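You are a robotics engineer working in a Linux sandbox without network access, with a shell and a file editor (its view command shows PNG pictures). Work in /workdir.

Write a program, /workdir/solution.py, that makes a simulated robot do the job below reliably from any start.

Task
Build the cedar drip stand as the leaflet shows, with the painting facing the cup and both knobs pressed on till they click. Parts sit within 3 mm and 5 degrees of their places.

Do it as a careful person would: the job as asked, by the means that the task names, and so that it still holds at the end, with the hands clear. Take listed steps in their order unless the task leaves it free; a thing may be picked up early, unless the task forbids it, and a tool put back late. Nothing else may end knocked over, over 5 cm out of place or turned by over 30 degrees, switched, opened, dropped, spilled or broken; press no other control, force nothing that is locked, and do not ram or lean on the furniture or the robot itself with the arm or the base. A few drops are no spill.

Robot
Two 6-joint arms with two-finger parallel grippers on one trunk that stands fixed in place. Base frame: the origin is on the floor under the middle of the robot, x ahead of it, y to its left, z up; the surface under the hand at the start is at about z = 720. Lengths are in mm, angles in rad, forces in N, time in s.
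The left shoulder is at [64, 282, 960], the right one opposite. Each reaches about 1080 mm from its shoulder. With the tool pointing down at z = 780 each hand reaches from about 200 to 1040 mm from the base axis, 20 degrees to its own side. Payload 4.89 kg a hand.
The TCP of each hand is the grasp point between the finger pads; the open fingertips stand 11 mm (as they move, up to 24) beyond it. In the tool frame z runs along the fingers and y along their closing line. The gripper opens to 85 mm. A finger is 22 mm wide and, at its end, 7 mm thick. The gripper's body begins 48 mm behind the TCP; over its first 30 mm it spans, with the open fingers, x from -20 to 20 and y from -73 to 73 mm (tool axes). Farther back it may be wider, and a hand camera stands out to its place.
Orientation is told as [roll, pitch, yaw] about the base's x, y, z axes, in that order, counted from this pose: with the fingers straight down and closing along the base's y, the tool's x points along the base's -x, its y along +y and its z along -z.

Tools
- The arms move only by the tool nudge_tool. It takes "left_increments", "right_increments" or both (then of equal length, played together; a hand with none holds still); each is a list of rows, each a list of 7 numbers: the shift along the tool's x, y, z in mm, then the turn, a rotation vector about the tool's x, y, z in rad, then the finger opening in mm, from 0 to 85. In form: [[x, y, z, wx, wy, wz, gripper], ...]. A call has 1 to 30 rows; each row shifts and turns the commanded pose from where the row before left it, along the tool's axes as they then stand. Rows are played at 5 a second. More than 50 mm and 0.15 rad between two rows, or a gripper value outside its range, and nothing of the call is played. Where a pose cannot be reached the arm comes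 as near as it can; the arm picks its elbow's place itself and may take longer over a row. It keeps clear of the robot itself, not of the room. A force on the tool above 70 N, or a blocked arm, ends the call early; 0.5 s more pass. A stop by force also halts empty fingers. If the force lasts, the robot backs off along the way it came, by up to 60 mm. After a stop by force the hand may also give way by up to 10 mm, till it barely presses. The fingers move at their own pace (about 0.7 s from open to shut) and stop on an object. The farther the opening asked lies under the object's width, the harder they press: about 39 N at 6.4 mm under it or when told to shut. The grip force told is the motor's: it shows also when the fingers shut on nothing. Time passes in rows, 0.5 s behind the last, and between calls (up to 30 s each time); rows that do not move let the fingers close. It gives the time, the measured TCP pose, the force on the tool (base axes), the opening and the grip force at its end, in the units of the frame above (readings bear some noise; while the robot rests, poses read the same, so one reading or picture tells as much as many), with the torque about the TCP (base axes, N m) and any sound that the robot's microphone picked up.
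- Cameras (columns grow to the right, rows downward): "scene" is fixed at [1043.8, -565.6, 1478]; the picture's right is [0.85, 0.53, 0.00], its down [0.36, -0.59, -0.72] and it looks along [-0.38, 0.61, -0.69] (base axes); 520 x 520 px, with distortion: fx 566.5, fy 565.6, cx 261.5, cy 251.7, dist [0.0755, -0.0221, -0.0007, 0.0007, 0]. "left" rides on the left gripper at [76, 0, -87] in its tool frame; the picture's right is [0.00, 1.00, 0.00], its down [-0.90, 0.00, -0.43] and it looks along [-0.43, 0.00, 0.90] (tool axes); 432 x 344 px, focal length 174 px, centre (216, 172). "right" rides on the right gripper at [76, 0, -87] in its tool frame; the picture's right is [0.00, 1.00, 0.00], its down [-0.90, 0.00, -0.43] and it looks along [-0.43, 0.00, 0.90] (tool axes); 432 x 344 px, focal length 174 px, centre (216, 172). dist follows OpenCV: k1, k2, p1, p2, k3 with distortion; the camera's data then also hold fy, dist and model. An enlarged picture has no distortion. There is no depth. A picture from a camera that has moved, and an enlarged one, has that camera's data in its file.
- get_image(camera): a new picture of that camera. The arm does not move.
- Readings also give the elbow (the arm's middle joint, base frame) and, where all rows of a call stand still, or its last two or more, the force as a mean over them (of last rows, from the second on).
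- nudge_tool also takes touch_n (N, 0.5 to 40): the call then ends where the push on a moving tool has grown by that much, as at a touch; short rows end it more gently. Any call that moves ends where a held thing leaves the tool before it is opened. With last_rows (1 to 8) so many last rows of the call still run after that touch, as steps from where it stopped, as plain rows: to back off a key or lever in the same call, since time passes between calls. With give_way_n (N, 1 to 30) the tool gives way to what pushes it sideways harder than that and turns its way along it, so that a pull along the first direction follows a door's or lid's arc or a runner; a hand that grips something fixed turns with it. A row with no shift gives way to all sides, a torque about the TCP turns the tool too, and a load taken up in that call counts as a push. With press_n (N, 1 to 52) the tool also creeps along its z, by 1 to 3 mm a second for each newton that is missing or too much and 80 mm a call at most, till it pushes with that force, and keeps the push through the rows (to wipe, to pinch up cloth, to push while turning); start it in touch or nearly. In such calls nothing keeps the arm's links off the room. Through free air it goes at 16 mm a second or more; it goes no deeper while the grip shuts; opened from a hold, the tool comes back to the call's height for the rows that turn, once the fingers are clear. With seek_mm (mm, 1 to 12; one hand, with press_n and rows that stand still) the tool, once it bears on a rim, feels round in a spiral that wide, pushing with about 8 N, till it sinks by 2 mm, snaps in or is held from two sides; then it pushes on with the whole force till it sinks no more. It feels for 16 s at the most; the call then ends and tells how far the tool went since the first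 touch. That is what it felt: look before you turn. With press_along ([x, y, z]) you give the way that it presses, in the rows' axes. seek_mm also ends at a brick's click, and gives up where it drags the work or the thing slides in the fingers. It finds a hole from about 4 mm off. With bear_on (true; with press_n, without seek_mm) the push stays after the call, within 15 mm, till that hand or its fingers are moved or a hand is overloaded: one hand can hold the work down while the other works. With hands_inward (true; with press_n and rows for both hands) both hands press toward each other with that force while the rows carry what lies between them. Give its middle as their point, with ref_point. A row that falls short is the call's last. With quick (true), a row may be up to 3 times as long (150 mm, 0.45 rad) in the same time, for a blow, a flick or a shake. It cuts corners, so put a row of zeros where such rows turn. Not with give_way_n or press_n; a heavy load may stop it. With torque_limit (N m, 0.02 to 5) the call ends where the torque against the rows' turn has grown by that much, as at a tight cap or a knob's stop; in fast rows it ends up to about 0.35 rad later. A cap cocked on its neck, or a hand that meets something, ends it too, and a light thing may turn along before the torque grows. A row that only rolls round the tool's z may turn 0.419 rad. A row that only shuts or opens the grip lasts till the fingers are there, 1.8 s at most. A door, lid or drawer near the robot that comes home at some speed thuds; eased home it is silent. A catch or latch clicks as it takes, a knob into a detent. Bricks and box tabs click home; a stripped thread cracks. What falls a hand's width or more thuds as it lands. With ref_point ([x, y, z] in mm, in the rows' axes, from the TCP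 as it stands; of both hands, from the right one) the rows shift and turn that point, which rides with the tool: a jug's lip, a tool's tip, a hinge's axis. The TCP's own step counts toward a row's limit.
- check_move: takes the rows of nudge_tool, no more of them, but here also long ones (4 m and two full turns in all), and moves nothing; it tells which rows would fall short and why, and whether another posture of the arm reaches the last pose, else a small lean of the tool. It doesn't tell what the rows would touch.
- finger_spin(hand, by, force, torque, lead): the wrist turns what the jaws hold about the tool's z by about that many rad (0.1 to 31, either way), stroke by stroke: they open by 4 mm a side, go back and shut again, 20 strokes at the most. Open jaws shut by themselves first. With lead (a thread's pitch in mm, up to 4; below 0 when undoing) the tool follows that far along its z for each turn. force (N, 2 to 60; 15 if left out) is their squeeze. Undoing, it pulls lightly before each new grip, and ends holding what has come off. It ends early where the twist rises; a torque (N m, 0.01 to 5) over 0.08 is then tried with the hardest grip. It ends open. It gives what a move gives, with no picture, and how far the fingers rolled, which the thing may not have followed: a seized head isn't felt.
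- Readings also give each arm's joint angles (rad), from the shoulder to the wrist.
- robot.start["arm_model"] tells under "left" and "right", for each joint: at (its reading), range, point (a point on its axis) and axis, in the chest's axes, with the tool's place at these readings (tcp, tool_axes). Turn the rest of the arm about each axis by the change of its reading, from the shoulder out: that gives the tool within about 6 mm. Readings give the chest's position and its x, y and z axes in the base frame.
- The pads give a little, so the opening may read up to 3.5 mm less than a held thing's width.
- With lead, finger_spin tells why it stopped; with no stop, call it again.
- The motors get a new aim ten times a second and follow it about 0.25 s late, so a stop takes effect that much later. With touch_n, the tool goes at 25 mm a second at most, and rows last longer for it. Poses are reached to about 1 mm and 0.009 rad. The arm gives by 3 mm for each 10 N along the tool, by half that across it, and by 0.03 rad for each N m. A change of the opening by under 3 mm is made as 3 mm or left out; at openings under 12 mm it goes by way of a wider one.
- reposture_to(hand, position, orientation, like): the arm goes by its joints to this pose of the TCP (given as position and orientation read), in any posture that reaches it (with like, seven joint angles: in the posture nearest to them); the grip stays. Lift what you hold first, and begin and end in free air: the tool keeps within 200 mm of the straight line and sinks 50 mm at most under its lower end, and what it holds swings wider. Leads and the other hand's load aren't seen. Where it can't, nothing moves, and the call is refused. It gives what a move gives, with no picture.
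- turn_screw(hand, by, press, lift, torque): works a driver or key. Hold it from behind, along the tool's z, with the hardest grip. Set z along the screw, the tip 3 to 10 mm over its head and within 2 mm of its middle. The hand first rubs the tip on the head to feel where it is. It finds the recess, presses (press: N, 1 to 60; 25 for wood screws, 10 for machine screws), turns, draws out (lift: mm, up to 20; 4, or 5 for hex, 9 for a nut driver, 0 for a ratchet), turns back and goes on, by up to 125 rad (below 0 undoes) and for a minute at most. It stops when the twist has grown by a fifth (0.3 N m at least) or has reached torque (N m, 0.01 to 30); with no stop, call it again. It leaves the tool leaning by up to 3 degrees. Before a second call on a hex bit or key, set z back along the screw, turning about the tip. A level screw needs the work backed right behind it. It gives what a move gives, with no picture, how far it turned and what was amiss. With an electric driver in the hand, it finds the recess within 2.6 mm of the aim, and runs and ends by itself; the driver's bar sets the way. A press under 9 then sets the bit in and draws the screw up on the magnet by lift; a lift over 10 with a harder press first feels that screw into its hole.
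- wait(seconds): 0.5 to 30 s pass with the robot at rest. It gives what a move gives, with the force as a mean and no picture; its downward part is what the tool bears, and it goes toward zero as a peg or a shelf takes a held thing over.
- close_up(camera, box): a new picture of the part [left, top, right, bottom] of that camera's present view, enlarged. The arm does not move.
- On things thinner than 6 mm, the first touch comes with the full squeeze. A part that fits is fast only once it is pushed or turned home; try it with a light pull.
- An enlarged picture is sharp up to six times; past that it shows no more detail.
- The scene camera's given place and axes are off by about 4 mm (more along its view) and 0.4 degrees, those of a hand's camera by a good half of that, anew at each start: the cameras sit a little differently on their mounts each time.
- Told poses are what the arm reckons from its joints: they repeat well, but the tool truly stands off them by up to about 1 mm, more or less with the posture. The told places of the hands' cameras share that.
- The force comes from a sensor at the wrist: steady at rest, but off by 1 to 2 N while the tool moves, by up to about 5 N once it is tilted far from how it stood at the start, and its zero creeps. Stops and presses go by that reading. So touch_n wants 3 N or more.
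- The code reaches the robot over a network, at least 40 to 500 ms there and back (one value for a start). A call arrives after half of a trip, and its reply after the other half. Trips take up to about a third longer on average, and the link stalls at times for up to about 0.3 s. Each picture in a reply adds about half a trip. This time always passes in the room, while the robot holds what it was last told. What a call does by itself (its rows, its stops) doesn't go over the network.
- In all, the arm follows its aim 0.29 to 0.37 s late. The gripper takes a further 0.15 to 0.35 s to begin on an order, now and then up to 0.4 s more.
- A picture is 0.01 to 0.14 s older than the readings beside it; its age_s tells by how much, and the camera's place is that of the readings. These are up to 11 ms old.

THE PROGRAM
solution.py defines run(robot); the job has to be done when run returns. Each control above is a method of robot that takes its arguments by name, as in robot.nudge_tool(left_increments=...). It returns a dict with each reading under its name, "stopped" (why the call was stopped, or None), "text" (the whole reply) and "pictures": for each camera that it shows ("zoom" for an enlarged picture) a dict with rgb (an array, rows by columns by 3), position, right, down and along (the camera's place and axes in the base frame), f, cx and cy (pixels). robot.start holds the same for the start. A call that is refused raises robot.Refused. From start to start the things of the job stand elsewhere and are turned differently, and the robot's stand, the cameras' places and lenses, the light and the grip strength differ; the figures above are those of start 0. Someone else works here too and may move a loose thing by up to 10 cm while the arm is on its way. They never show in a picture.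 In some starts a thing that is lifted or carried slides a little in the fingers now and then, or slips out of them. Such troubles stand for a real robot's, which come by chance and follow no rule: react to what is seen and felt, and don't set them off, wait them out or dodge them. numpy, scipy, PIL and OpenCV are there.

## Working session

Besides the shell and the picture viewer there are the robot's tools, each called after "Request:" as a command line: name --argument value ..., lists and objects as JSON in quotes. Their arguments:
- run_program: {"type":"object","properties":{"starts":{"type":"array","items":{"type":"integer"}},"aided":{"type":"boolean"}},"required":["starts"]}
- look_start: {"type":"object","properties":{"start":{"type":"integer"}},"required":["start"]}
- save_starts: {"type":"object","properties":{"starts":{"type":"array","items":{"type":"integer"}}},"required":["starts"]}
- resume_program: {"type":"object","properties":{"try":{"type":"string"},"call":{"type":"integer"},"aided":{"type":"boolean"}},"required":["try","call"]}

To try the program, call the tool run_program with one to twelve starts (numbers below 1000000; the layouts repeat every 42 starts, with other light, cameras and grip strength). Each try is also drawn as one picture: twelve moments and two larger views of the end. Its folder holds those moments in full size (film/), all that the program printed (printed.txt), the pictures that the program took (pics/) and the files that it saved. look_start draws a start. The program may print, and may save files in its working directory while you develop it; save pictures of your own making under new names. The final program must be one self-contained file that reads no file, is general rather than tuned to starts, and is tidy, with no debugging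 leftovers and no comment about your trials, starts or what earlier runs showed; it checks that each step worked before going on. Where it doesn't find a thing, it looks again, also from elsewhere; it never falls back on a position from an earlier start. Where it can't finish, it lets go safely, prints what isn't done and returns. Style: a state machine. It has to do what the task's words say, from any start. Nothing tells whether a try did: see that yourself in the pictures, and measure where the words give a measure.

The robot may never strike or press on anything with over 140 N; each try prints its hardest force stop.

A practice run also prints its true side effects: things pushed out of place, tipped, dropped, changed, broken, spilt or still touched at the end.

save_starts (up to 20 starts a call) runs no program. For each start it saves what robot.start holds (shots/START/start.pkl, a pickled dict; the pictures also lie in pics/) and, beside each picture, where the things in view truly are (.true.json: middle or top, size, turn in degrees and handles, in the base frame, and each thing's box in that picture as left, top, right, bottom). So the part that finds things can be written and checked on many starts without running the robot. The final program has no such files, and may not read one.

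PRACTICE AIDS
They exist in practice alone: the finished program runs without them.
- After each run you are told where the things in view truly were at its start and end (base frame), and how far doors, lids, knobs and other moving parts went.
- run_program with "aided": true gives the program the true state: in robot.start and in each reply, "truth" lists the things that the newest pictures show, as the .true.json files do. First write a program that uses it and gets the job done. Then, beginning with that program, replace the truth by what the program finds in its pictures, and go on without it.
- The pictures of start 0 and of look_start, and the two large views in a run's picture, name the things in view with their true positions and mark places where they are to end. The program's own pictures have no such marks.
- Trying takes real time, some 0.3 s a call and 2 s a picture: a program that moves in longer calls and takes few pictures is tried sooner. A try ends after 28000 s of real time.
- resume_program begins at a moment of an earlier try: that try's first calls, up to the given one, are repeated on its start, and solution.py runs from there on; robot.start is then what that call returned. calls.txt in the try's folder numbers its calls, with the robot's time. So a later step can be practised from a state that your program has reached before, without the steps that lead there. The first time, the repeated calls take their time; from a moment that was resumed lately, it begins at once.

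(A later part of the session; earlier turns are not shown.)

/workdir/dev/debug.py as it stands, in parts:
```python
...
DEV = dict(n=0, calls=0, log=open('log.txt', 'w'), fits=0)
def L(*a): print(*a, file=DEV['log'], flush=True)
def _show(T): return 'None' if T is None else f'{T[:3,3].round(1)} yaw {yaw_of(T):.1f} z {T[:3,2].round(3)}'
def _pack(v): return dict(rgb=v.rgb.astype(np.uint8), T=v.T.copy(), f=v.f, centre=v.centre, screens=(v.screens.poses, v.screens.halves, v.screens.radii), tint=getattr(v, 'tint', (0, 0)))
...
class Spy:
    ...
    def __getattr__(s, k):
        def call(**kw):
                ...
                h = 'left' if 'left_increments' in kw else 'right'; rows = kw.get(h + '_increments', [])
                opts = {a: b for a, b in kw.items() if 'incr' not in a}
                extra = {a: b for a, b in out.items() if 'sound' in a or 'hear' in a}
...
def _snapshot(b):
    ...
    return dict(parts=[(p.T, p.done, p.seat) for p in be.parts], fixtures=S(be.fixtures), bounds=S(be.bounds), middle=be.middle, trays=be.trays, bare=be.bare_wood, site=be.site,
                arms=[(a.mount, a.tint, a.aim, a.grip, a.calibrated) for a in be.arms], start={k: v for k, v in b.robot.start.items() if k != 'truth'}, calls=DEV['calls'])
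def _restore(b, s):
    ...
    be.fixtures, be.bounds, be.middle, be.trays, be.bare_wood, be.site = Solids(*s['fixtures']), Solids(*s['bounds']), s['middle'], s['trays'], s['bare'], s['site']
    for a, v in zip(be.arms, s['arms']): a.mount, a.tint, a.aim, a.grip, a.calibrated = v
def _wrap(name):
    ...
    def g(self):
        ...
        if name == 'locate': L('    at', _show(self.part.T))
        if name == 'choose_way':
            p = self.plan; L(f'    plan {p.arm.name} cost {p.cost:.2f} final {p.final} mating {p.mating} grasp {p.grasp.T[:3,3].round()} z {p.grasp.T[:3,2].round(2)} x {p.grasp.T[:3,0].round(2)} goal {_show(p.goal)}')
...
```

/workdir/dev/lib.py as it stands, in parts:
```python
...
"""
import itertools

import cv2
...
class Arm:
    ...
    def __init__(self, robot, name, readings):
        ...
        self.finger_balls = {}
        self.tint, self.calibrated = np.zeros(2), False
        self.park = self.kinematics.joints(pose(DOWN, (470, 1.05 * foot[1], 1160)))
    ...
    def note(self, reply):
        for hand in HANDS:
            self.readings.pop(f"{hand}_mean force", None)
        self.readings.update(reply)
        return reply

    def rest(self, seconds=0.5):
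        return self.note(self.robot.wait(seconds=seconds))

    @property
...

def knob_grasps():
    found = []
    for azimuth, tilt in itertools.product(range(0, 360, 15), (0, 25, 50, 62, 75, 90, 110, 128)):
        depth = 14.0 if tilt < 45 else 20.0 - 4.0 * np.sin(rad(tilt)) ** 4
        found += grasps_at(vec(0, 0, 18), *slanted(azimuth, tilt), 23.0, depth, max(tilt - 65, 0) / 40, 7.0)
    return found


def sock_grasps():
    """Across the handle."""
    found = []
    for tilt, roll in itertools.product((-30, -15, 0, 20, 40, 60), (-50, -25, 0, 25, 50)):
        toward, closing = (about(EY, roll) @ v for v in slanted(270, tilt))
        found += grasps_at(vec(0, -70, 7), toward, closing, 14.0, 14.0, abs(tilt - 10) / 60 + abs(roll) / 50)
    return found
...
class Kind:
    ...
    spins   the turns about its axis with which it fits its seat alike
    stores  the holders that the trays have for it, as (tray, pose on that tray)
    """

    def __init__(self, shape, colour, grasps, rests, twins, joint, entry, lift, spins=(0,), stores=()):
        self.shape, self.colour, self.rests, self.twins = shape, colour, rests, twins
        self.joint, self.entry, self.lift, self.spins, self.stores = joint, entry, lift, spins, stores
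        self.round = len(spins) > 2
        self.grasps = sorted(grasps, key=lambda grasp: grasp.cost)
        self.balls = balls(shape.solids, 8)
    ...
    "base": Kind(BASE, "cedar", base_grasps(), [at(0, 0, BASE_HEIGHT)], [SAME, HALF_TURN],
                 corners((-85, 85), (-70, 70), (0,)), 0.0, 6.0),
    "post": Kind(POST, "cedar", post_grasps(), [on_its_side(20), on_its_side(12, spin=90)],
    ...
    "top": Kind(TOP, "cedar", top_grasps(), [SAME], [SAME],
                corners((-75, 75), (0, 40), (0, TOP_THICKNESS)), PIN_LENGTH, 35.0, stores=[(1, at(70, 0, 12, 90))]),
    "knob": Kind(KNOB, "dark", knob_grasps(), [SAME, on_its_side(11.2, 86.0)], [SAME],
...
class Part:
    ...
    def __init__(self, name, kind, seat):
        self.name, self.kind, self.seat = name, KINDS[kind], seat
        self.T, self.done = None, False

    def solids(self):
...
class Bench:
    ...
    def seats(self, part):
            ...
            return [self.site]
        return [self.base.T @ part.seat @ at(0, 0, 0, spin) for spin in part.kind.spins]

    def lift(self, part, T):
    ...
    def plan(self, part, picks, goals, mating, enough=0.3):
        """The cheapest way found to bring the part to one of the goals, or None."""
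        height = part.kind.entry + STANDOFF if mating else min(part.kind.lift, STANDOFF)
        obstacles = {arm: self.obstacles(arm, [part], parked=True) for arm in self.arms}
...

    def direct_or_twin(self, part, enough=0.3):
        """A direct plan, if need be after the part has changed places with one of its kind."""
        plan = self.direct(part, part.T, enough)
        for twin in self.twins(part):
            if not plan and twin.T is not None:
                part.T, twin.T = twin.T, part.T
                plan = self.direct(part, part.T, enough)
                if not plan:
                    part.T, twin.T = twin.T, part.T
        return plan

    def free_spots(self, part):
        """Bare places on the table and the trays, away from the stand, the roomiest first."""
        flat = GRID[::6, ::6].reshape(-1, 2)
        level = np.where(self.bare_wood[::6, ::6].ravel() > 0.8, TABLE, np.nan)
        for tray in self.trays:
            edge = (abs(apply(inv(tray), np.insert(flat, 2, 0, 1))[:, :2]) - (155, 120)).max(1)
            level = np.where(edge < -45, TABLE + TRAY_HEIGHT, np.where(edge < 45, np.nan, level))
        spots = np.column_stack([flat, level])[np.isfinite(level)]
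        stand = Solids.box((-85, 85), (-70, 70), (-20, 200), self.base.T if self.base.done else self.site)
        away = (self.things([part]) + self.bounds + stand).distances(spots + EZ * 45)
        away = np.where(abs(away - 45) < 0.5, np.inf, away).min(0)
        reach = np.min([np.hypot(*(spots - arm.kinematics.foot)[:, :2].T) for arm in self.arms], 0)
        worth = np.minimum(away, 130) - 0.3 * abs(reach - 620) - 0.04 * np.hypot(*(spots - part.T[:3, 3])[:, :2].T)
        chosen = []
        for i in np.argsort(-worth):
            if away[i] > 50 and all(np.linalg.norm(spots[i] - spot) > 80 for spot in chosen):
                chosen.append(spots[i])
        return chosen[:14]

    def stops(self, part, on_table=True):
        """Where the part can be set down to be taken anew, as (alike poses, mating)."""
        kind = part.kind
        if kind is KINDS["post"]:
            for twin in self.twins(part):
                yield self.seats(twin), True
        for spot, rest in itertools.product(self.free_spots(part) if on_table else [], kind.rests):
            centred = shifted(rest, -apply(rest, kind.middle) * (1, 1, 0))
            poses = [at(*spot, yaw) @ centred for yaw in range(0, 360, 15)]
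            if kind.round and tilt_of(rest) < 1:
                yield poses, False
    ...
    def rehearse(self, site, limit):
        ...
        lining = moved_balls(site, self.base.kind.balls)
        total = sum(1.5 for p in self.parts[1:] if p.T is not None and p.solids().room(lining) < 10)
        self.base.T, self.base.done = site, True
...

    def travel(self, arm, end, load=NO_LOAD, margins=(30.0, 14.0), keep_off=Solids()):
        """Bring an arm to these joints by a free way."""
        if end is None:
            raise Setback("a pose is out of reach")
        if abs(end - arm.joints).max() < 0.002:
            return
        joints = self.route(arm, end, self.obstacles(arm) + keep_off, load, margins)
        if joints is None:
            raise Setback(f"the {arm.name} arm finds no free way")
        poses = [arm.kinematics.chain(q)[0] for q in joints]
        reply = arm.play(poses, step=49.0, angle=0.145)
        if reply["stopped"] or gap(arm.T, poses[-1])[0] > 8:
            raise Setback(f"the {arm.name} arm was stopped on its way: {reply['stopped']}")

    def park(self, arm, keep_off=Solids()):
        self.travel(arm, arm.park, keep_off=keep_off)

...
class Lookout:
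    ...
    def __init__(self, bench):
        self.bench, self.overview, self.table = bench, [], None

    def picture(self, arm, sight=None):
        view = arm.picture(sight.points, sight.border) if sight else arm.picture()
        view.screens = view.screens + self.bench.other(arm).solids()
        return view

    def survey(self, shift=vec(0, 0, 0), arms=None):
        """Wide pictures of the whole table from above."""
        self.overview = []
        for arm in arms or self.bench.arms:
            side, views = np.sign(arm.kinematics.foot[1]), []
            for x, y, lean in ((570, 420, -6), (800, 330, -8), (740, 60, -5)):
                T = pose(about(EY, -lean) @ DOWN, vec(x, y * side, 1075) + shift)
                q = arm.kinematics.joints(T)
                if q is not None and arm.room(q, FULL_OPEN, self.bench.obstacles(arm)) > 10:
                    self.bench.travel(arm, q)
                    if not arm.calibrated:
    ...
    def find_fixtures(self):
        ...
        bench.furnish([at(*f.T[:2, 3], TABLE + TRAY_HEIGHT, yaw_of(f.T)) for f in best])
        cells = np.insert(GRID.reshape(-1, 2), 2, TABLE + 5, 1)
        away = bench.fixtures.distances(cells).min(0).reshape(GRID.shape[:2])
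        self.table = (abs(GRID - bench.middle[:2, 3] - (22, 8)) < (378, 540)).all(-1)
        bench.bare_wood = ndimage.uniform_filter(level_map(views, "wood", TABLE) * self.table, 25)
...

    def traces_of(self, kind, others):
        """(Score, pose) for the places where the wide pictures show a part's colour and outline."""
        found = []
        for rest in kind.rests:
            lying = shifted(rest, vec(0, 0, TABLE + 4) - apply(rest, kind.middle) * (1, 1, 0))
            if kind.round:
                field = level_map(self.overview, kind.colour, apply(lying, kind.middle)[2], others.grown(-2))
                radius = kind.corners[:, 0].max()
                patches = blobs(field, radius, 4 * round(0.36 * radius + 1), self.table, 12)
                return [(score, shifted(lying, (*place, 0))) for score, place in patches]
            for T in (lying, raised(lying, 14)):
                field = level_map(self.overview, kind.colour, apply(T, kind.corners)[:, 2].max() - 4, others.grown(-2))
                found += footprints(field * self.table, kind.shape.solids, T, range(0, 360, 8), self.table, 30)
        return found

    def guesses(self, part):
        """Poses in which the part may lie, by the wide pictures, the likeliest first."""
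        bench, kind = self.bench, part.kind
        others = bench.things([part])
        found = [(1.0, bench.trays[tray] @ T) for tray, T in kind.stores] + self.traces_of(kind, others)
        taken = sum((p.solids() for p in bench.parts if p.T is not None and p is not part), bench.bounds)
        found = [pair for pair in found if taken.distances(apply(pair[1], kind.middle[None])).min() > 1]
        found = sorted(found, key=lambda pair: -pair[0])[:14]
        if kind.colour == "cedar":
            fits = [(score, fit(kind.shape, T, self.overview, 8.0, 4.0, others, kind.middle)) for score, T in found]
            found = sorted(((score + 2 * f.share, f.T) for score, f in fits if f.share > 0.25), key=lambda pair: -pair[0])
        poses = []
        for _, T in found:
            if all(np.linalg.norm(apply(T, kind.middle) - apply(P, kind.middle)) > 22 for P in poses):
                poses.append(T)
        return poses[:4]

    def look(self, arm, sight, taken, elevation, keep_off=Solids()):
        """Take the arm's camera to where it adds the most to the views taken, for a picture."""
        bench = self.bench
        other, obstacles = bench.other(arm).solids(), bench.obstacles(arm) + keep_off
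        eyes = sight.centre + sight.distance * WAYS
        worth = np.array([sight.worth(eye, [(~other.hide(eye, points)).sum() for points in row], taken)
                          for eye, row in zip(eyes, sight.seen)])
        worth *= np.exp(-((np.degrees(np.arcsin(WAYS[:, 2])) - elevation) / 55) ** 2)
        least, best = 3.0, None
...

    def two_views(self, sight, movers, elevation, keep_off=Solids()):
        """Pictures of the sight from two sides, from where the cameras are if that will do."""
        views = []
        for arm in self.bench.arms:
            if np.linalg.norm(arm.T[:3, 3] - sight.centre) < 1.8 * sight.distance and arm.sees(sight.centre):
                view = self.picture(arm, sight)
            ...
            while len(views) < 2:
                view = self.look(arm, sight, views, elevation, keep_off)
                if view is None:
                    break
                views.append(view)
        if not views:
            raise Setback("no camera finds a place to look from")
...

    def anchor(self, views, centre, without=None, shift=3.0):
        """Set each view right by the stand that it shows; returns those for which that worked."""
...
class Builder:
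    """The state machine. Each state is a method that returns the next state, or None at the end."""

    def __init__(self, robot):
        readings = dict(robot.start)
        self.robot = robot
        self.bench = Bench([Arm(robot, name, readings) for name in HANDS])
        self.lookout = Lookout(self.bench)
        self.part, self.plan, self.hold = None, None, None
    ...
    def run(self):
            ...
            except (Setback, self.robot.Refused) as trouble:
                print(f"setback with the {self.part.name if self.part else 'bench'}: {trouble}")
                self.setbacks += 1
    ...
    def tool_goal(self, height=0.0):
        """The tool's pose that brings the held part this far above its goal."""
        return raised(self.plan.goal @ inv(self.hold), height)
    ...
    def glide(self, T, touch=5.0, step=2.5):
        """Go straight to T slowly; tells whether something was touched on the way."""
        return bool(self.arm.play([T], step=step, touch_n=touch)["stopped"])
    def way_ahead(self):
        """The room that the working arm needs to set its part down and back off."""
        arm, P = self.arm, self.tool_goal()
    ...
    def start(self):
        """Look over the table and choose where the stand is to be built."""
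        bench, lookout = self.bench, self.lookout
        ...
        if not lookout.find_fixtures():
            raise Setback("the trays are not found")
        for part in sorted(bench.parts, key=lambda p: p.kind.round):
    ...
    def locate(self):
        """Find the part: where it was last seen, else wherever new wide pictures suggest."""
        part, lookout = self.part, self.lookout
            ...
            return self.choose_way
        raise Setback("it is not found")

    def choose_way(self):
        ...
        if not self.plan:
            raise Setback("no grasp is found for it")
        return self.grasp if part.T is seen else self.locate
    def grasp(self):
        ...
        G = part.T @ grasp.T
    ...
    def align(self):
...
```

View /workdir/pics/m.png

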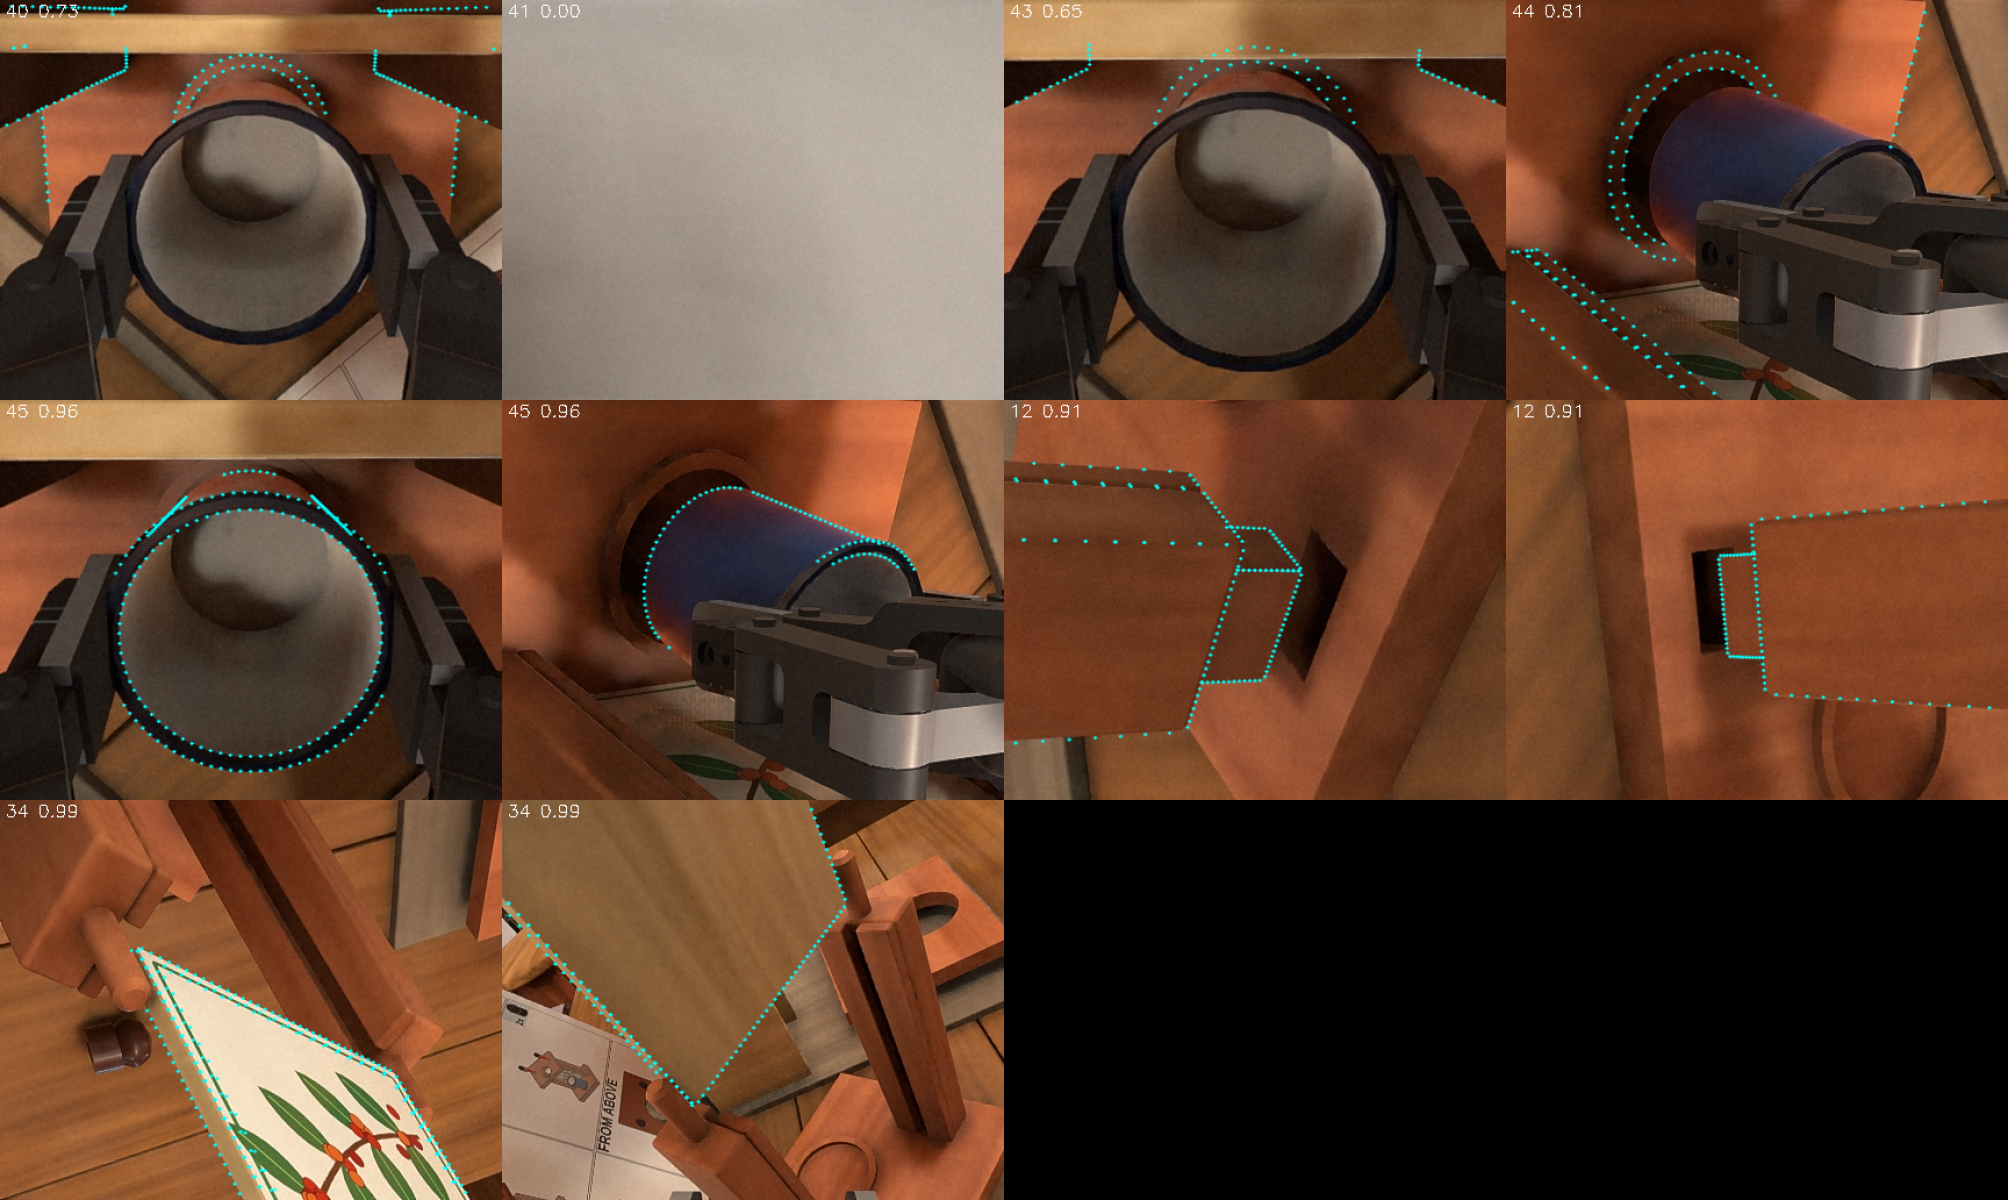

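```bash
cd /workdir; mkdir -p bak; cp -r src bak/src_008; python - <<'E'
p='src/20_shapes.py'; s=open(p).read()
s=s.replace("[11.5 * np.cos(angles), 20.5 + 11.5 * np.sin(angles)]","[BALL_RADIUS * np.cos(angles), KNOB_HEIGHT + BALL_RADIUS * (np.sin(angles) - 1)]")
s=s.replace("PANEL_HEIGHT, CUP_HEIGHT, KNOB_HEIGHT, SOCK_DEPTH = 120.0, 58.0, 32.0, 78.0","PANEL_HEIGHT, CUP_HEIGHT, SOCK_DEPTH = 120.0, 58.0, 78.0\nKNOB_HEIGHT, BALL_RADIUS = 32.0, 11.7")
s=s.replace('s = Shape("dark", 1.0, 0.58)','s = Shape("dim", 1.0, 0.58)')
open(p,'w').write(s)

p='src/30_vision.py'; s=open(p).read()
s=s.replace('''            elif name == "grey":''','''            elif name == "dim":
                mask = np.maximum(self.material("dark"), ramp(self.light, 55, 40))
            elif name == "grey":''')
open(p,'w').write(s)

p='src/40_arm.py'; s=open(p).read()
s=s.replace('''        for hand in HANDS:
            self.readings.pop(f"{hand}_mean force", None)
        self.readings.update(reply)
        return reply

    def rest(self, seconds=0.5):
        return self.note(self.robot.wait(seconds=seconds))
''','''        self.readings.update(reply)
        self.clicks += any(sound in str(reply.get("heard")) for sound in ("snap", "click"))
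        return reply
''')
s=s.replace('''    @property
    def force(self):
        return vec(*self.readings.get(f"{self.name}_mean force", self.reading("ft_force")))
''','''    @property
    def grips(self):
        """Whether something keeps the fingers from shutting as far as they were told."""
        return self.opening > self.grip + 2.5
''')
s=s.replace("self.tint, self.calibrated = np.zeros(2), False","self.tint, self.calibrated, self.clicks = np.zeros(2), False, 0")
open(p,'w').write(s)

p='src/50_parts.py'; s=open(p).read()
old=s[s.index('def knob_grasps'):s.index('def sock_grasps')]
new='''def knob_grasps():
    """Across it, deep or with the very fingertips; failing that, end to end."""
    found = []
    for azimuth, tilt in itertools.product(range(0, 360, 15), (0, 25, 50, 62, 75, 90, 110, 128)):
        depth, cost = 14.0 if tilt < 45 else 20.0 - 4.0 * np.sin(rad(tilt)) ** 4, max(tilt - 65, 0) / 40
        found += grasps_at(vec(0, 0, 18), *slanted(azimuth, tilt), 24.0, depth, cost, 6.5)
        if tilt > 45:
            found += grasps_at(vec(0, 0, 18), *slanted(azimuth, tilt), 24.0, 22.0, cost + 1.5, 4.0)
    for azimuth in range(0, 360, 15):
        found += grasps_at(vec(0, 0, 16), slanted(azimuth, 90)[0], EZ, KNOB_HEIGHT, 18.0, 3.5, 5.0)
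    return found


'''
s=s.replace(old,new)
s=s.replace('''        self.T, self.done = None, False
''','''        self.T, self.done, self.grasped = None, False, 0
''')
open(p,'w').write(s)

p='src/60_bench.py'; s=open(p).read()
s=s.replace('''        return [self.base.T @ part.seat @ at(0, 0, 0, spin) for spin in part.kind.spins]
''','''        return [(self.base.T if self.base.done else self.site) @ part.seat @ at(0, 0, 0, spin) for spin in part.kind.spins]
''')
s=s.replace("if mating else min(part.kind.lift, STANDOFF)","if mating else part.kind.lift")
old=s[s.index('    def direct_or_twin'):s.index('    def free_spots')]
new='''    def direct_or_twin(self, part, enough=0.3):
        """A direct plan, if need be after the part has changed roles with one of its kind."""
        def swap(twin):
            if part.kind.round:
                part.seat, twin.seat = twin.seat, part.seat
            else:
                part.T, twin.T = twin.T, part.T

        plan = self.direct(part, part.T, enough)
        for twin in self.twins(part):
            if not plan and twin.T is not None:
                swap(twin)
                plan = self.direct(part, part.T, enough)
                if not plan:
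                    swap(twin)
        return plan

    def small_parts(self):
        return [part for part in self.parts if part.kind.round and part.T is not None and not part.done]

    def stand_space(self):
        return Solids.box((-85, 85), (-70, 70), (-20, 200), self.base.T if self.base.done else self.site)

    def on_the_site(self):
        """A small part that lies where the stand is to be built, or too near to be taken afterwards."""
        for part in [] if self.base.done else self.small_parts():
            if self.stand_space().distances(apply(part.T, part.kind.middle[None])).min() < 70:
                return part
        return None

    def hindrance(self, part):
        """A small part without which this one could be built in."""
        for other in self.small_parts():
            if other is not part and gap(other.T, part.T)[0] < 250:
                T, other.T = other.T, None
                plan = self.direct(part, part.T, 0.6) or self.indirect(part)
                other.T = T
                if plan:
                    return other
        return None

'''
s=s.replace(old,new)
s=s.replace('''        stand = Solids.box((-85, 85), (-70, 70), (-20, 200), self.base.T if self.base.done else self.site)
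        away = (self.things([part]) + self.bounds + stand).distances(spots + EZ * 45)
''','''        away = (self.things([part]) + self.bounds + self.stand_space().grown(30)).distances(spots + EZ * 45)
''')
s=s.replace("total = sum(1.5 for p in self.parts[1:] if p.T is not None and p.solids().room(lining) < 10)","total = sum(1.0 for p in self.parts[1:] if p.T is not None and p.solids().room(lining) < 55 and p.kind.round)")
s=s.replace('''    def travel(self, arm, end, load=NO_LOAD, margins=(30.0, 14.0), keep_off=Solids()):
        """Bring an arm to these joints by a free way."""
        if end is None:
            raise Setback("a pose is out of reach")
        if abs(end - arm.joints).max() < 0.002:
            return
        joints = self.route(arm, end, self.obstacles(arm) + keep_off, load, margins)
        if joints is None:
            raise Setback(f"the {arm.name} arm finds no free way")
        poses = [arm.kinematics.chain(q)[0] for q in joints]
        reply = arm.play(poses, step=49.0, angle=0.145)
''','''    def travel(self, arm, ends, load=NO_LOAD, margins=(30.0, 14.0), keep_off=Solids()):
        """Bring an arm to the first of these sets of joints to which there is a free way."""
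        routes = (self.route(arm, q, self.obstacles(arm) + keep_off, load, margins) for q in ends if q is not None)
        joints = next(filter(None, routes), None)
        if joints is None:
            raise Setback(f"the {arm.name} arm finds no free way")
        if abs(joints[-1] - arm.joints).max() < 0.01:
            return
        poses = [arm.kinematics.chain(q)[0] for q in joints]
        reply = arm.play(poses, step=49.0, angle=0.145)
''')
s=s.replace('''    def park(self, arm, keep_off=Solids()):
        self.travel(arm, arm.park, keep_off=keep_off)''','''    def go(self, arm, T, *how):
        self.travel(arm, [arm.kinematics.joints(T, 0.0)], *how)

    def park(self, arm):
        self.travel(arm, [arm.park])''')
open(p,'w').write(s)

p='src/70_lookout.py'; s=open(p).read()
s=s.replace('''        self.bench, self.overview, self.table = bench, [], None
''','''        self.bench, self.overview, self.table = bench, [], None
        self.fresh, self.shift, self.liking = False, np.zeros(3), np.ones(len(WAYS))

    def vary(self):
        """Look from other places than before."""
        self.shift, self.liking = RANDOM.uniform(-1, 1, 3) * (50, 60, 0), RANDOM.uniform(0.55, 1, len(WAYS))
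''')
s=s.replace('''    def survey(self, shift=vec(0, 0, 0), arms=None):
        """Wide pictures of the whole table from above."""
        self.overview = []
        for arm in arms or self.bench.arms:
''','''    def survey(self, arms):
        """Wide pictures of the whole table from above."""
        self.overview, self.fresh = [], True
        for arm in arms:
            self.bench.park(arm)
            arm.set_fingers(FULL_OPEN)
        for arm in arms:
''').replace("vec(x, y * side, 1075) + shift)","vec(x, y * side, 1075) + self.shift)").replace("self.bench.travel(arm, q)","self.bench.travel(arm, [q])")
old=s[s.index('    def traces_of'):s.index('    def guesses')]
new='''    def traces_of(self, kind, others):
        """(Score, pose) for the places where the wide pictures show a part's colour and outline."""
        found = []
        if kind.round:
            radius, decks = kind.corners[:, 0].max(), [p for p in self.bench.parts if p.done and p.kind.deck is not None]
            for floor, weight in [(TABLE + 2, 1.0)] + [(p.T[2, 3] + p.kind.deck, 0.6) for p in decks]:
                field = level_map(self.overview, kind.colour, floor + radius, others.grown(-2))
                region = self.table
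                if weight < 1:
                    region = self.bench.stand_space().distances(np.insert(CELLS, 2, floor, 1)).reshape(field.shape) < 0
                found += [(weight * score, pose(p=vec(*place, floor + radius) - kind.middle))
                          for score, place in blobs(field, radius, 4 * round(0.36 * radius + 1), region, 12)]
            return found
        for rest, height in itertools.product(kind.rests, (4, 18)):
            T = shifted(rest, vec(0, 0, TABLE + height) - apply(rest, kind.middle) * (1, 1, 0))
            field = level_map(self.overview, kind.colour, apply(T, kind.corners)[:, 2].max() - 4, others.grown(-2))
            found += footprints(field * self.table, kind.shape.solids, T, range(0, 360, 8), self.table, 30)
        return found

    def find_stand(self):
        """Find the stand anew in the wide pictures."""
        bench, stand = self.bench, self.bench.stand()
        loose = bench.things([part for part in bench.parts if part.done])
        found = stand.fit(self.overview, (4, 4, 1), (0.3, 0.3, 2), np.zeros(3))
        if not found.good:
            traces = sorted(self.traces_of(bench.base.kind, loose), key=lambda pair: -pair[0])[:10]
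            starts = [at(*T[:2, 3], stand.T[2, 3], yaw_of(T) + flip) for _, T in traces for flip in (0, 180)]
            found = Subject(stand.shape, stand.T, loose).fit(
                self.overview, (10, 10, 1), (0.3, 0.3, 5), np.zeros(3), [found.T] + starts)
        if found.share < 0.28:
            raise Setback("the stand is not found")
        bench.move_stand(at(*found.T[:2, 3], stand.T[2, 3], yaw_of(found.T)))

    def place_parts(self, parts):
        """Note where the wide pictures suggest that these parts lie."""
        for part in parts:
            part.T = None if part.kind.round else part.T
        for part in sorted(parts, key=lambda p: p.kind.round):
            part.T = next(iter(self.guesses(part)), None)

'''
s=s.replace(old,new)
s=s.replace('''        found = [(1.0, bench.trays[tray] @ T) for tray, T in kind.stores] + self.traces_of(kind, others)
''','''        found = [(1.0, bench.trays[tray] @ T) for tray, T in kind.stores] + self.traces_of(kind, others)
        found += [] if part.T is None else [(1.1, part.T)]
''')
s=s.replace('''        cells = np.insert(GRID.reshape(-1, 2), 2, TABLE + 5, 1)
        away = bench.fixtures.distances(cells).min(0).reshape(GRID.shape[:2])
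''','''        away = bench.fixtures.distances(np.insert(CELLS, 2, TABLE + 5, 1)).min(0).reshape(GRID.shape[:2])
''')
old=s[s.index('    def look('):s.index('    def two_views')]
new='''    def viewpoints(self, arm, sight, taken, elevation, keep_off):
        """Joints from which the arm's camera adds to the views taken, the best first."""
        other, obstacles = self.bench.other(arm).solids(), self.bench.obstacles(arm) + keep_off
        liking = self.liking * np.exp(-((np.degrees(np.arcsin(WAYS[:, 2])) - elevation) / 55) ** 2)

        def worth(i, scale, seen):
            eye = sight.centre + scale * sight.distance * WAYS[i]
            seen = seen or [s.visible(eye, sight.centre, sight.radius) for s in sight.subjects]
            return liking[i] * sight.worth(eye, [(~other.hide(eye, points)).sum() for points in seen], taken) + 1e-6

        costs = -np.log([worth(i, 1.0, seen) for i, seen in enumerate(sight.seen)])
        found = [(3.0, None)]
        for i, scale in itertools.product(np.argsort(costs), (1.0, 1.3, 1.7)):
            least, options = found[:3][-1][0] - 0.6 * np.log(scale) - costs[i], []
            for roll, above in itertools.product(range(0, 360, 30), (16, 28)) if least > 0 else ():
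                R = frame(-WAYS[i], -EZ) @ about(EZ, roll) @ about(EX, -above)
                q = arm.kinematics.joints(pose(R, sight.centre + scale * sight.distance * WAYS[i]) @ inv(arm.mount), 12)
                if q is not None:
                    options.append((0.1 * abs(q - arm.joints).max() + above / 300, q))
            for cost, q in sorted(options, key=lambda option: option[0]):
                if cost < least and arm.room(q, arm.opening, obstacles) > 18:
                    found.append((cost + 0.6 * np.log(scale) - np.log(worth(i, scale, None)), q))
                    found.sort(key=lambda option: option[0])
                    break
        return [q for cost, q in found[:3] if cost < 3.0]

'''
s=s.replace(old,new)
s=s.replace('''                view = self.look(arm, sight, views, elevation, keep_off)
                if view is None:
                    break
                views.append(view)
''','''                places = self.viewpoints(arm, sight, views, elevation, keep_off)
                if not places:
                    break
                self.bench.travel(arm, places, keep_off=keep_off)
                views.append(self.picture(arm, sight))
''')
s=s.replace('''    def two_views(self, sight, movers, elevation, keep_off=Solids()):
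        """Pictures of the sight from two sides, from where the cameras are if that will do."""
        views = []
        for arm in self.bench.arms:
''','''    def two_views(self, sight, movers, elevation, keep_off=Solids(), anew=False):
        """Pictures of the sight from two sides, from where the cameras are if that will do."""
        views = []
        for arm in [] if anew else self.bench.arms:
''')
open(p,'w').write(s)
p='src/30_vision.py'; s=open(p).read()
s=s.replace("np.arange(-760, 704, CELL)), -1)\n","np.arange(-760, 704, CELL)), -1)\nCELLS = GRID.reshape(-1, 2)\n")
open(p,'w').write(s)
p='src/50_parts.py'; s=open(p).read()
s=s.replace("spins=(0,), stores=()):","spins=(0,), stores=(), deck=None):").replace("        self.round = len(spins) > 2\n","        self.round, self.deck = len(spins) > 2, deck\n")
s=s.replace('''    stores  the holders''','''    deck    the height of its top face, if a small part could come to lie on that
    stores  the holders''')
s=s.replace("(0,)), 0.0, 6.0),","(0,)), 0.0, 6.0, deck=0.0),").replace("stores=[(1, at(70, 0, 12, 90))]),","stores=[(1, at(70, 0, 12, 90))],\n                deck=TOP_THICKNESS),")
open(p,'w').write(s)
p='src/10_geometry.py'; s=open(p).read()
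s=s.replace("import itertools\n","import contextlib\nimport itertools\n")
open(p,'w').write(s)
E
cat > src/80_builder.py <<'E'


# ---------------------------------------------------------------- the job

MOST_SETBACKS, MOST_GRASPS = 8, 8
PROBES = [about(EZ, 137 * k) @ EX * size for k, size in enumerate((0, 0, 0.7, 0.9, 1.1, 1.3))]


class Builder:
    """The state machine. Each state is a method that returns the next state, or None at the end.

    part    the part at hand
    plan    how it is being moved; `seat` is the plan's goal in the stand's frame
    hold    its pose in the tool's frame, while it is held; `source` is where it was taken from
    escape  a pose to which the working hand can retreat in a straight line, while it is among things
    """

    def __init__(self, robot):
        readings = dict(robot.start)
        self.troubles = Setback, robot.Refused
        self.bench = Bench([Arm(robot, name, readings) for name in HANDS])
        self.lookout = Lookout(self.bench)
        self.part = self.plan = self.seat = self.hold = self.source = self.escape = None
        self.setbacks = self.misses = self.probes = self.inspections = 0

    def run(self):
        state = self.start
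        while state:
            try:
                state = state()
            except self.troubles as trouble:
                print(f"setback with the {self.part.name if self.part else 'bench'}: {trouble}")
                self.setbacks += 1
                state = self.recover if self.setbacks <= MOST_SETBACKS else self.give_up

    # ---- helpers

    @property
    def arm(self):
        return self.plan.arm

    @property
    def due(self):
        return next((part for part in self.bench.parts if not part.done), None)

    @property
    def goal(self):
        return self.bench.base.T @ self.seat if self.plan.mating else self.plan.goal

    @property
    def standoff(self):
        """The height from which the held part comes down to its goal."""
        kind = self.part.kind
        return kind.entry + STANDOFF if self.plan.mating else self.bench.lift(self.part, self.goal)

    @property
    def short(self):
        """How far the held part is above its goal."""
        return (self.arm.T @ self.hold)[2, 3] - self.goal[2, 3]

    def adopt(self, plan):
        self.plan = plan
        self.seat = inv(self.bench.base.T) @ plan.goal if plan.mating else None

    def tool_goal(self, height=0.0):
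        """The tool's pose that brings the held part this far above its goal."""
        return raised(self.goal @ inv(self.hold), height)

    def present_pick(self):
        grasp = self.plan.grasp
        return [(self.arm, Grasp(inv(self.hold), grasp.width, 0.0, (grasp.opening - grasp.width) / 2), 0.0)]

    def check_hold(self):
        if not self.arm.grips:
            raise Setback("it has slipped out of the fingers")

    def glide(self, T, touch=5.0, step=2.5):
        """Go straight to T slowly; tells whether something was touched on the way."""
        return bool(self.arm.play([T], step=step, touch_n=touch)["stopped"])

    def way_ahead(self):
        """The room that the working arm needs to set its part down and back off."""
        arm, P = self.arm, self.tool_goal()
        poses = [raised(P, h) for h in np.linspace(0, self.standoff, 3)] + [backed(P, APPROACH)]
        joints = [arm.kinematics.joints(T, 0.0) for T in poses]
        return sum((arm.solids_at(q, self.plan.grasp.opening) for q in joints if q is not None), Solids()).grown(15.0)

    def fit_in_fingers(self, views, spread):
        """Fit the held part, which may have slid between the pads and turned about the line through them."""
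        kind, grip = self.part.kind, inv(self.hold)
        axes, spin = grip[:3, :3], vec(1, 1, 0.01 if kind.round else 1)[:, None]
        starts = [self.arm.T @ pose(about(EY, angle * spread)) @ self.hold for angle in (0, -12, 12)]
        return self.bench.subject(self.part).fit(
            views, axes * (9, 4, 9) * spread, spin * axes * (3, 9, 5) * spread, grip[:3, 3], starts)

    def glance_at_hold(self):
        """See by the hand's own camera how the part lies in the fingers."""
        part, arm = self.part, self.arm
        part.T = arm.T @ self.hold
        view = self.lookout.picture(arm, Sight(apply(part.T, part.kind.corners), 20.0, [self.bench.subject(part)]))
        found = self.fit_in_fingers([view], 0.6)
        if found.good:
            self.hold = inv(arm.T) @ found.T

    def measure_hold(self, rough):
        """See the held part and the stand in the same pictures, and so where the one is to the other."""
        bench, part, arm, kind = self.bench, self.part, self.arm, self.part.kind
        part.T = arm.T @ self.hold
        points = np.vstack([apply(part.T, kind.corners if rough else kind.joint),
                            apply(raised(self.goal, kind.entry - 12), kind.joint)])
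        sight = Sight(points, 18.0 if rough else 12.0, [bench.subject(part), bench.stand()])
        views = self.lookout.two_views(sight, [bench.other(arm)], 35.0, self.way_ahead())
        views = self.lookout.anchor(views, sight.centre, 6.0 if rough else 2.0)
        self.check_hold()
        if not views:
            raise Setback("the stand is not where it was")
        found = None
        if not rough:
            found = bench.subject(part).fit(views, 2.0, (1, 1, 0.01 if kind.round else 1), kind.joint.mean(0))
        if not found or not found.good:
            found = self.fit_in_fingers(views, 1.0)
        if not found.good:
            raise Setback("it is not made out in the fingers")
        self.hold, part.T = inv(arm.T) @ found.T, found.T

    def misfit(self, part, views):
        """How far a part is off its seat in these views, as (offset, fit); the offset is in tolerances."""
        kind, seat = part.kind, self.bench.base.T @ part.seat
        part.T = seat @ at(0, 0, 0, yaw_of(inv(seat) @ part.T)) if kind.round else seat
        found = self.bench.subject(part).fit(views, 4.0, (3, 3, 0.01 if kind.round else 3), kind.middle)
        distance, degrees = gap(*(T @ pose(p=kind.middle) for T in (found.T, part.T)))
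        return max(distance / 2.5, degrees / 4.0), found

    def sits(self, part):
        """Whether the part is seen in its seat; in doubt it is looked at again from elsewhere."""
        bench = self.bench
        for attempt in range(3):
            part.T = bench.base.T @ part.seat
            sight = Sight(apply(part.T, part.kind.corners), 16.0, [bench.subject(part), bench.stand(part)])
            views = self.lookout.two_views(sight, [bench.other(self.arm), self.arm], 40.0, anew=attempt > 0)
            views = self.lookout.anchor(views, sight.centre, 5.0, part)
            offset, found = self.misfit(part, views)
            print(f"DEV sits {part.name} {offset:.2f} {found.share:.2f}", (inv(part.T) @ found.T)[:3, 3].round(1))
            if found.good:
                part.T = found.T
                if offset < 1:
                    return True
            self.lookout.vary()
        return False

    # ---- states

    def start(self):
        """Look over the table and choose where the stand is to be built."""
        bench, lookout = self.bench, self.lookout
        for arm in bench.arms:
            arm.play([raised(arm.aim, max(1070 - arm.aim[2, 3], 0))], FULL_OPEN)
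        lookout.survey(bench.arms)
        if not lookout.find_fixtures():
            raise Setback("the trays are not found")
        lookout.place_parts(bench.parts)
        bench.choose_site()
        return self.next_step

    def next_step(self):
        self.part = self.bench.on_the_site() or self.due
        return self.locate if self.part else self.inspect

    def locate(self):
        """Find the part: where it was last seen, else wherever new wide pictures suggest."""
        part, lookout = self.part, self.lookout
        if part.T is not None and lookout.examine(part, part.T):
            return self.choose_way
        if not lookout.fresh:
            lookout.survey(self.bench.arms)
        if any(lookout.examine(part, guess) for guess in lookout.guesses(part)):
            return self.choose_way
        raise Setback("it is not found")

    def choose_way(self):
        """Straight to its seat, else by a stop on the way; a part that is not due is only put aside."""
        bench, part, seen = self.bench, self.part, self.part.T
        if part.grasped >= MOST_GRASPS:
            return self.give_up
        plan = (part is self.due and bench.direct_or_twin(part)) or bench.indirect(part)
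        if plan:
            self.adopt(plan)
            return self.grasp if part.T is seen else self.locate
        self.part = part is self.due and bench.hindrance(part) or part
        if self.part is part:
            raise Setback("no grasp is found for it")
        return self.locate

    def grasp(self):
        bench, part, arm, grasp = self.bench, self.part, self.arm, self.plan.grasp
        G = part.T @ grasp.T
        self.lookout.fresh, self.misses = False, 0
        bench.park(bench.other(arm))
        bench.go(arm, backed(G, APPROACH), grasp.opening)
        subject = bench.subject(part)
        view = self.lookout.picture(arm, Sight(apply(part.T, part.kind.corners), 12.0, [subject]))
        found = subject.fit([view], 2.0, 1.0, part.kind.middle)
        self.source, self.escape, part.T = part.T, arm.aim, None
        if found.count > 40 and (not found.good or gap(found.T @ grasp.T, G)[0] > 4):
            raise Setback("it is no longer where it was")
        part.grasped += 1
        if part is bench.base:
            if not self.glide(raised(G, -8), 3.0) or abs(arm.T[2, 3] - G[2, 3] + 4) > 3:
                raise Setback("the fingers do not meet its top face")
            arm.play([raised(arm.aim, arm.T[2, 3] + 3.5 - arm.aim[2, 3])])
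        elif self.glide(G, step=4.0) and gap(arm.T, G)[0] > 3:
            raise Setback("the fingers meet something on their way to it")
        arm.set_fingers(grasp.width - 9)
        if abs(arm.opening - grasp.width + 1) > 4:
            raise Setback("the fingers do not shut on it as they should")
        self.hold, self.escape = inv(grasp.T), raised(arm.aim, bench.lift(part, self.source))
        arm.play([self.escape], step=12.0)
        self.check_hold()
        self.glance_at_hold()
        return self.carry

    def carry(self):
        bench, part, arm = self.bench, self.part, self.arm
        part.T, self.escape, self.probes = None, None, 0
        bench.go(arm, self.tool_goal(self.standoff), None, moved_balls(self.hold, part.kind.balls),
                 (5.0,) if part is bench.base else (30.0, 14.0))
        self.check_hold()
        self.escape = arm.aim
        return self.align if self.plan.mating else self.set_down

    def set_down(self):
        self.glance_at_hold()
        self.glide(self.tool_goal(self.standoff), step=6.0)
        self.glide(self.tool_goal(-6), 4.0)
        self.check_hold()
        if self.short > 6:
            raise Setback("something is in the way where it is to be set down")
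        return self.release

    def align(self):
        """Bring the held part true over its seat, by sight."""
        bench, part = self.bench, self.part
        self.measure_hold(rough=True)
        if max(gap(inv(self.hold), self.plan.grasp.T)) > 5:
            goals = [self.goal @ at(0, 0, 0, spin) for spin in sorted(part.kind.spins, key=lambda a: abs(wrap(a)))]
            plan = bench.plan(part, self.present_pick(), goals, True, 0.0)
            if not plan:
                raise Setback("it has slid too far in the fingers")
            plan.final = self.plan.final
            self.adopt(plan)
            return self.carry
        self.arm.play([self.tool_goal(self.standoff)], step=20.0)
        self.escape = self.arm.aim
        if self.glide(self.tool_goal(part.kind.entry + 8), step=4.0):
            self.check_hold()
            raise Setback("it meets something above its seat")
        self.measure_hold(rough=False)
        return self.insert

    def insert(self):
        """Lower the part into its seat; where it stands on the rim, lift it, look again and try beside."""
        arm, kind = self.arm, self.part.kind
        inside = kind.entry - 2.0
        home = 4.0 if kind is KINDS["knob"] else min(inside, 1.8)
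        arm.reach(shifted(self.tool_goal(kind.entry + 2), PROBES[self.probes]))
        for touch in (6.0, 10.0, 15.0):
            self.glide(raised(arm.aim, arm.T[2, 3] - arm.aim[2, 3] - self.short - 5), touch)
            self.check_hold()
            print(f"DEV short {self.short:.1f}")
            if not home < self.short < inside:
                break
        if self.short < min(inside, 6.0):
            return self.release
        self.probes += 1
        if self.probes == len(PROBES):
            raise Setback("it does not go into its seat")
        arm.play([raised(arm.aim, kind.entry + 8 - self.short)], step=6.0)
        self.measure_hold(rough=False)
        return self.insert

    def release(self):
        arm, part = self.arm, self.part
        part.T, self.hold, self.escape = arm.T @ self.hold, None, backed(arm.aim, APPROACH)
        arm.set_fingers(self.plan.grasp.opening)
        arm.play([self.escape], step=12.0)
        self.escape = None
        if not self.plan.final:
            return self.next_step
        return self.press if part.kind is KINDS["knob"] else self.check

    def press(self):
        """Push the knob down with the shut fingertips, harder and harder, till it clicks."""
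        bench, part = self.bench, self.part
        if not self.sits_loosely(part):
            raise Setback("it is not on its pin")
        ball, options = apply(part.T, (0, 0, KNOB_HEIGHT - BALL_RADIUS)), []
        obstacles = {arm: bench.obstacles(arm, [part], parked=True) for arm in bench.arms}
        for arm, tilt, azimuth, roll in itertools.product(bench.arms, (0, 10, 20, 30), range(0, 360, 45), (0, 90, 180, 270)):
            R = frame(*slanted(azimuth, tilt)) @ about(EZ, roll)
            T = pose(R, ball - R[:, 2] * (BALL_RADIUS + fingertip(0)))
            cost = tilt / 15 + arm.ease([raised(T, 30), raised(T, -12)], 0.0, obstacles[arm])
            if cost < np.inf:
                options.append((cost + 0.03 * abs(arm.kinematics.joints(T) - arm.joints).max(), arm, T))
        if not options:
            raise Setback("no hand can press it")
        _, arm, T = min(options, key=lambda option: option[0])
        self.plan.arm, clicks = arm, arm.clicks
        bench.park(bench.other(arm))
        bench.go(arm, raised(T, 30), 0.0)
        self.escape = arm.aim
        if not self.glide(raised(T, -8), 4.0):
            raise Setback("the fingertips do not meet it")
        for force in (20.0, 35.0, 52.0, 52.0):
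            arm.play([arm.aim] * 10, press_n=force, press_along=[*map(float, arm.aim[:3, :3].T @ -EZ)])
            print("DEV pressed", force, (arm.T[:3, 3] - T[:3, 3]).round(1), arm.clicks - clicks)
            if arm.clicks > clicks:
                break
        arm.play([self.escape], step=12.0)
        self.escape = None
        return self.check

    def sits_loosely(self, part):
        """Whether a knob is on its pin, clicked home or not."""
        return self.sits(part) or gap(part.T, self.bench.base.T @ part.seat)[0] > 0.01 and (
            np.hypot(*(part.T - self.bench.base.T @ part.seat)[:2, 3]) < 2.5 and tilt_of(part.T) < 10)

    def check(self):
        """See whether the part sits where it should."""
        bench, part = self.bench, self.part
        if part is bench.base:
            if not self.lookout.examine(part, part.T):
                raise Setback("it is lost from sight")
            distance, degrees = gap(part.T, bench.site)
            if distance < 8 and degrees < 4 and tilt_of(part.T) < 1.5:
                part.T, part.done = at(*part.T[:2, 3], TABLE + BASE_HEIGHT, yaw_of(part.T)), True
        elif self.sits(part):
            part.done = True
        else:
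            raise Setback("it does not sit in its place")
        self.setbacks *= not part.done
        return self.next_step

    def inspect(self):
        """Look the finished stand over once more."""
        bench = self.bench
        loose = [part for part in bench.parts if part.kind.colour != "cedar"]
        sight = Sight(apply(bench.base.T, corners((-70, 70), (-90, 30), (0, 200))), 10.0, list(map(bench.subject, loose)))
        views = self.lookout.anchor(self.lookout.two_views(sight, bench.arms, 30.0), sight.centre, 6.0)
        self.inspections += 1
        for part in loose:
            offset, found = self.misfit(part, views)
            print(f"DEV inspect {part.name} {offset:.2f} {found.share:.2f}")
            if not (found.good and offset < 1) and not self.sits(part):
                self.part, part.done = part, False
                if self.inspections > 2:
                    return self.give_up
                raise Setback("it has left its place")
        return self.finish

    def finish(self):
        for arm in self.bench.arms:
            self.bench.park(arm)
        print("the drip stand is built")
        return None

    def retreat(self):
        """Take the working hand out from among the things, with its part if it still has it."""
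        if self.hold is not None and not self.arm.grips:
            self.hold, self.part.T = None, None
        if self.escape is not None:
            if self.hold is None and self.arm.grip > 0:
                self.arm.set_fingers(max(self.plan.grasp.opening, self.arm.opening + 6))
            self.arm.play([self.escape], step=8.0)
            self.escape = None
        if self.hold is not None:
            self.part.T = self.arm.T @ self.hold

    def way_back(self):
        plan = Plan(self.arm, self.plan.grasp, self.source, 0.0, False)
        plan.final = False
        return plan

    def recover(self):
        """Get clear and take stock. A part that is still held is tried once more, then set down."""
        bench, lookout = self.bench, self.lookout
        self.retreat()
        lookout.vary()
        if bench.site is None:
            return self.start
        lookout.survey(bench.arms if self.hold is None else [bench.other(self.arm)])
        if bench.base.done:
            lookout.find_stand()
        if self.hold is None:
            lookout.place_parts([part for part in bench.parts if not part.done and part is not self.part])
            return self.next_step
        lookout.fresh = False
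        self.misses += 1
        if self.misses > 1:
            self.adopt(bench.indirect(self.part, self.present_pick()) or self.way_back())
        return self.carry

    def give_up(self):
        """Set down what is held, take the hands away and tell what is left to do."""
        with contextlib.suppress(*self.troubles):
            self.retreat()
            if self.hold is not None:
                self.adopt(self.way_back())
                with contextlib.suppress(*self.troubles):
                    self.carry()
                self.glide(raised(self.arm.aim, TABLE - self.arm.aim[2, 3]), 4.0)
                self.release()
        for arm in self.bench.arms:
            with contextlib.suppress(*self.troubles):
                self.bench.park(arm)
        print("not done:", ", ".join(part.name for part in self.bench.parts if not part.done) or "the last look")
        return None


def run(robot):
    Builder(robot).run()
E
python - <<'E'
p='/workdir/src/70_lookout.py'; s=open(p).read()
s=s.replace("def anchor(self, views, centre, without=None, shift=3.0):","def anchor(self, views, centre, shift, without=None):")
open(p,'w').write(s)
p='/workdir/src/60_bench.py'; s=open(p).read()
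s=s.replace('''    def go(self, arm, T, *how):
        self.travel(arm, [arm.kinematics.joints(T, 0.0)], *how)
''','''    def go(self, arm, T, opening=None, *how):
        """Travel to a pose; the fingers are set before, where there is room for that, or else after."""
        if opening is not None and arm.room(arm.joints, opening, self.obstacles(arm)) < 5:
            self.park(arm)
        if opening is not None:
            arm.set_fingers(opening)
        self.travel(arm, [arm.kinematics.joints(T, 0.0)], *how)
''').replace("the fingers are set before, where there is room for that, or else after.","the fingers are first set to the opening, where there is room for that.")
open(p,'w').write(s)
p='/workdir/dev/debug.py'; s=open(p).read()
s=s.replace("start={k: v for k, v in b.robot.start.items()","table=b.lookout.table, start={k: v for k, v in be.arms[0].robot.start.items()")
s=s.replace("    for a, v in zip(be.arms","    b.lookout.table = s['table']; b.plan = Plan(be.arms[0], None, None, 0, False)\n    for a, v in zip(be.arms")
s=s.replace("if name == 'choose_way':","if name == 'choose_way' and self.plan:")
s=s.replace("def _show(T)","_print = print\ndef print(*a, **k):\n    if str(a[0]).startswith('DEV'): L('  ', *a)\n    else: _print(*a, **k)\ndef _show(T)")
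s=s.replace("def L(*a): print(*a,","import builtins\ndef L(*a): builtins.print(*a,").replace("_print = print\n","_print = builtins.print\n")
s=s.replace("if 'incr' not in a}","if 'incr' not in a and 'along' not in a}")
open(p,'w').write(s)
E
sed -i "s/inspect find_stand put_aside/inspect finish/" mk.sh; ./mk.sh; python -m pyflakes dev/lib.py; python -c "
import sys; sys.path.insert(0,'dev'); import lib"
```

```text
python3.13: No module named pyflakes
```

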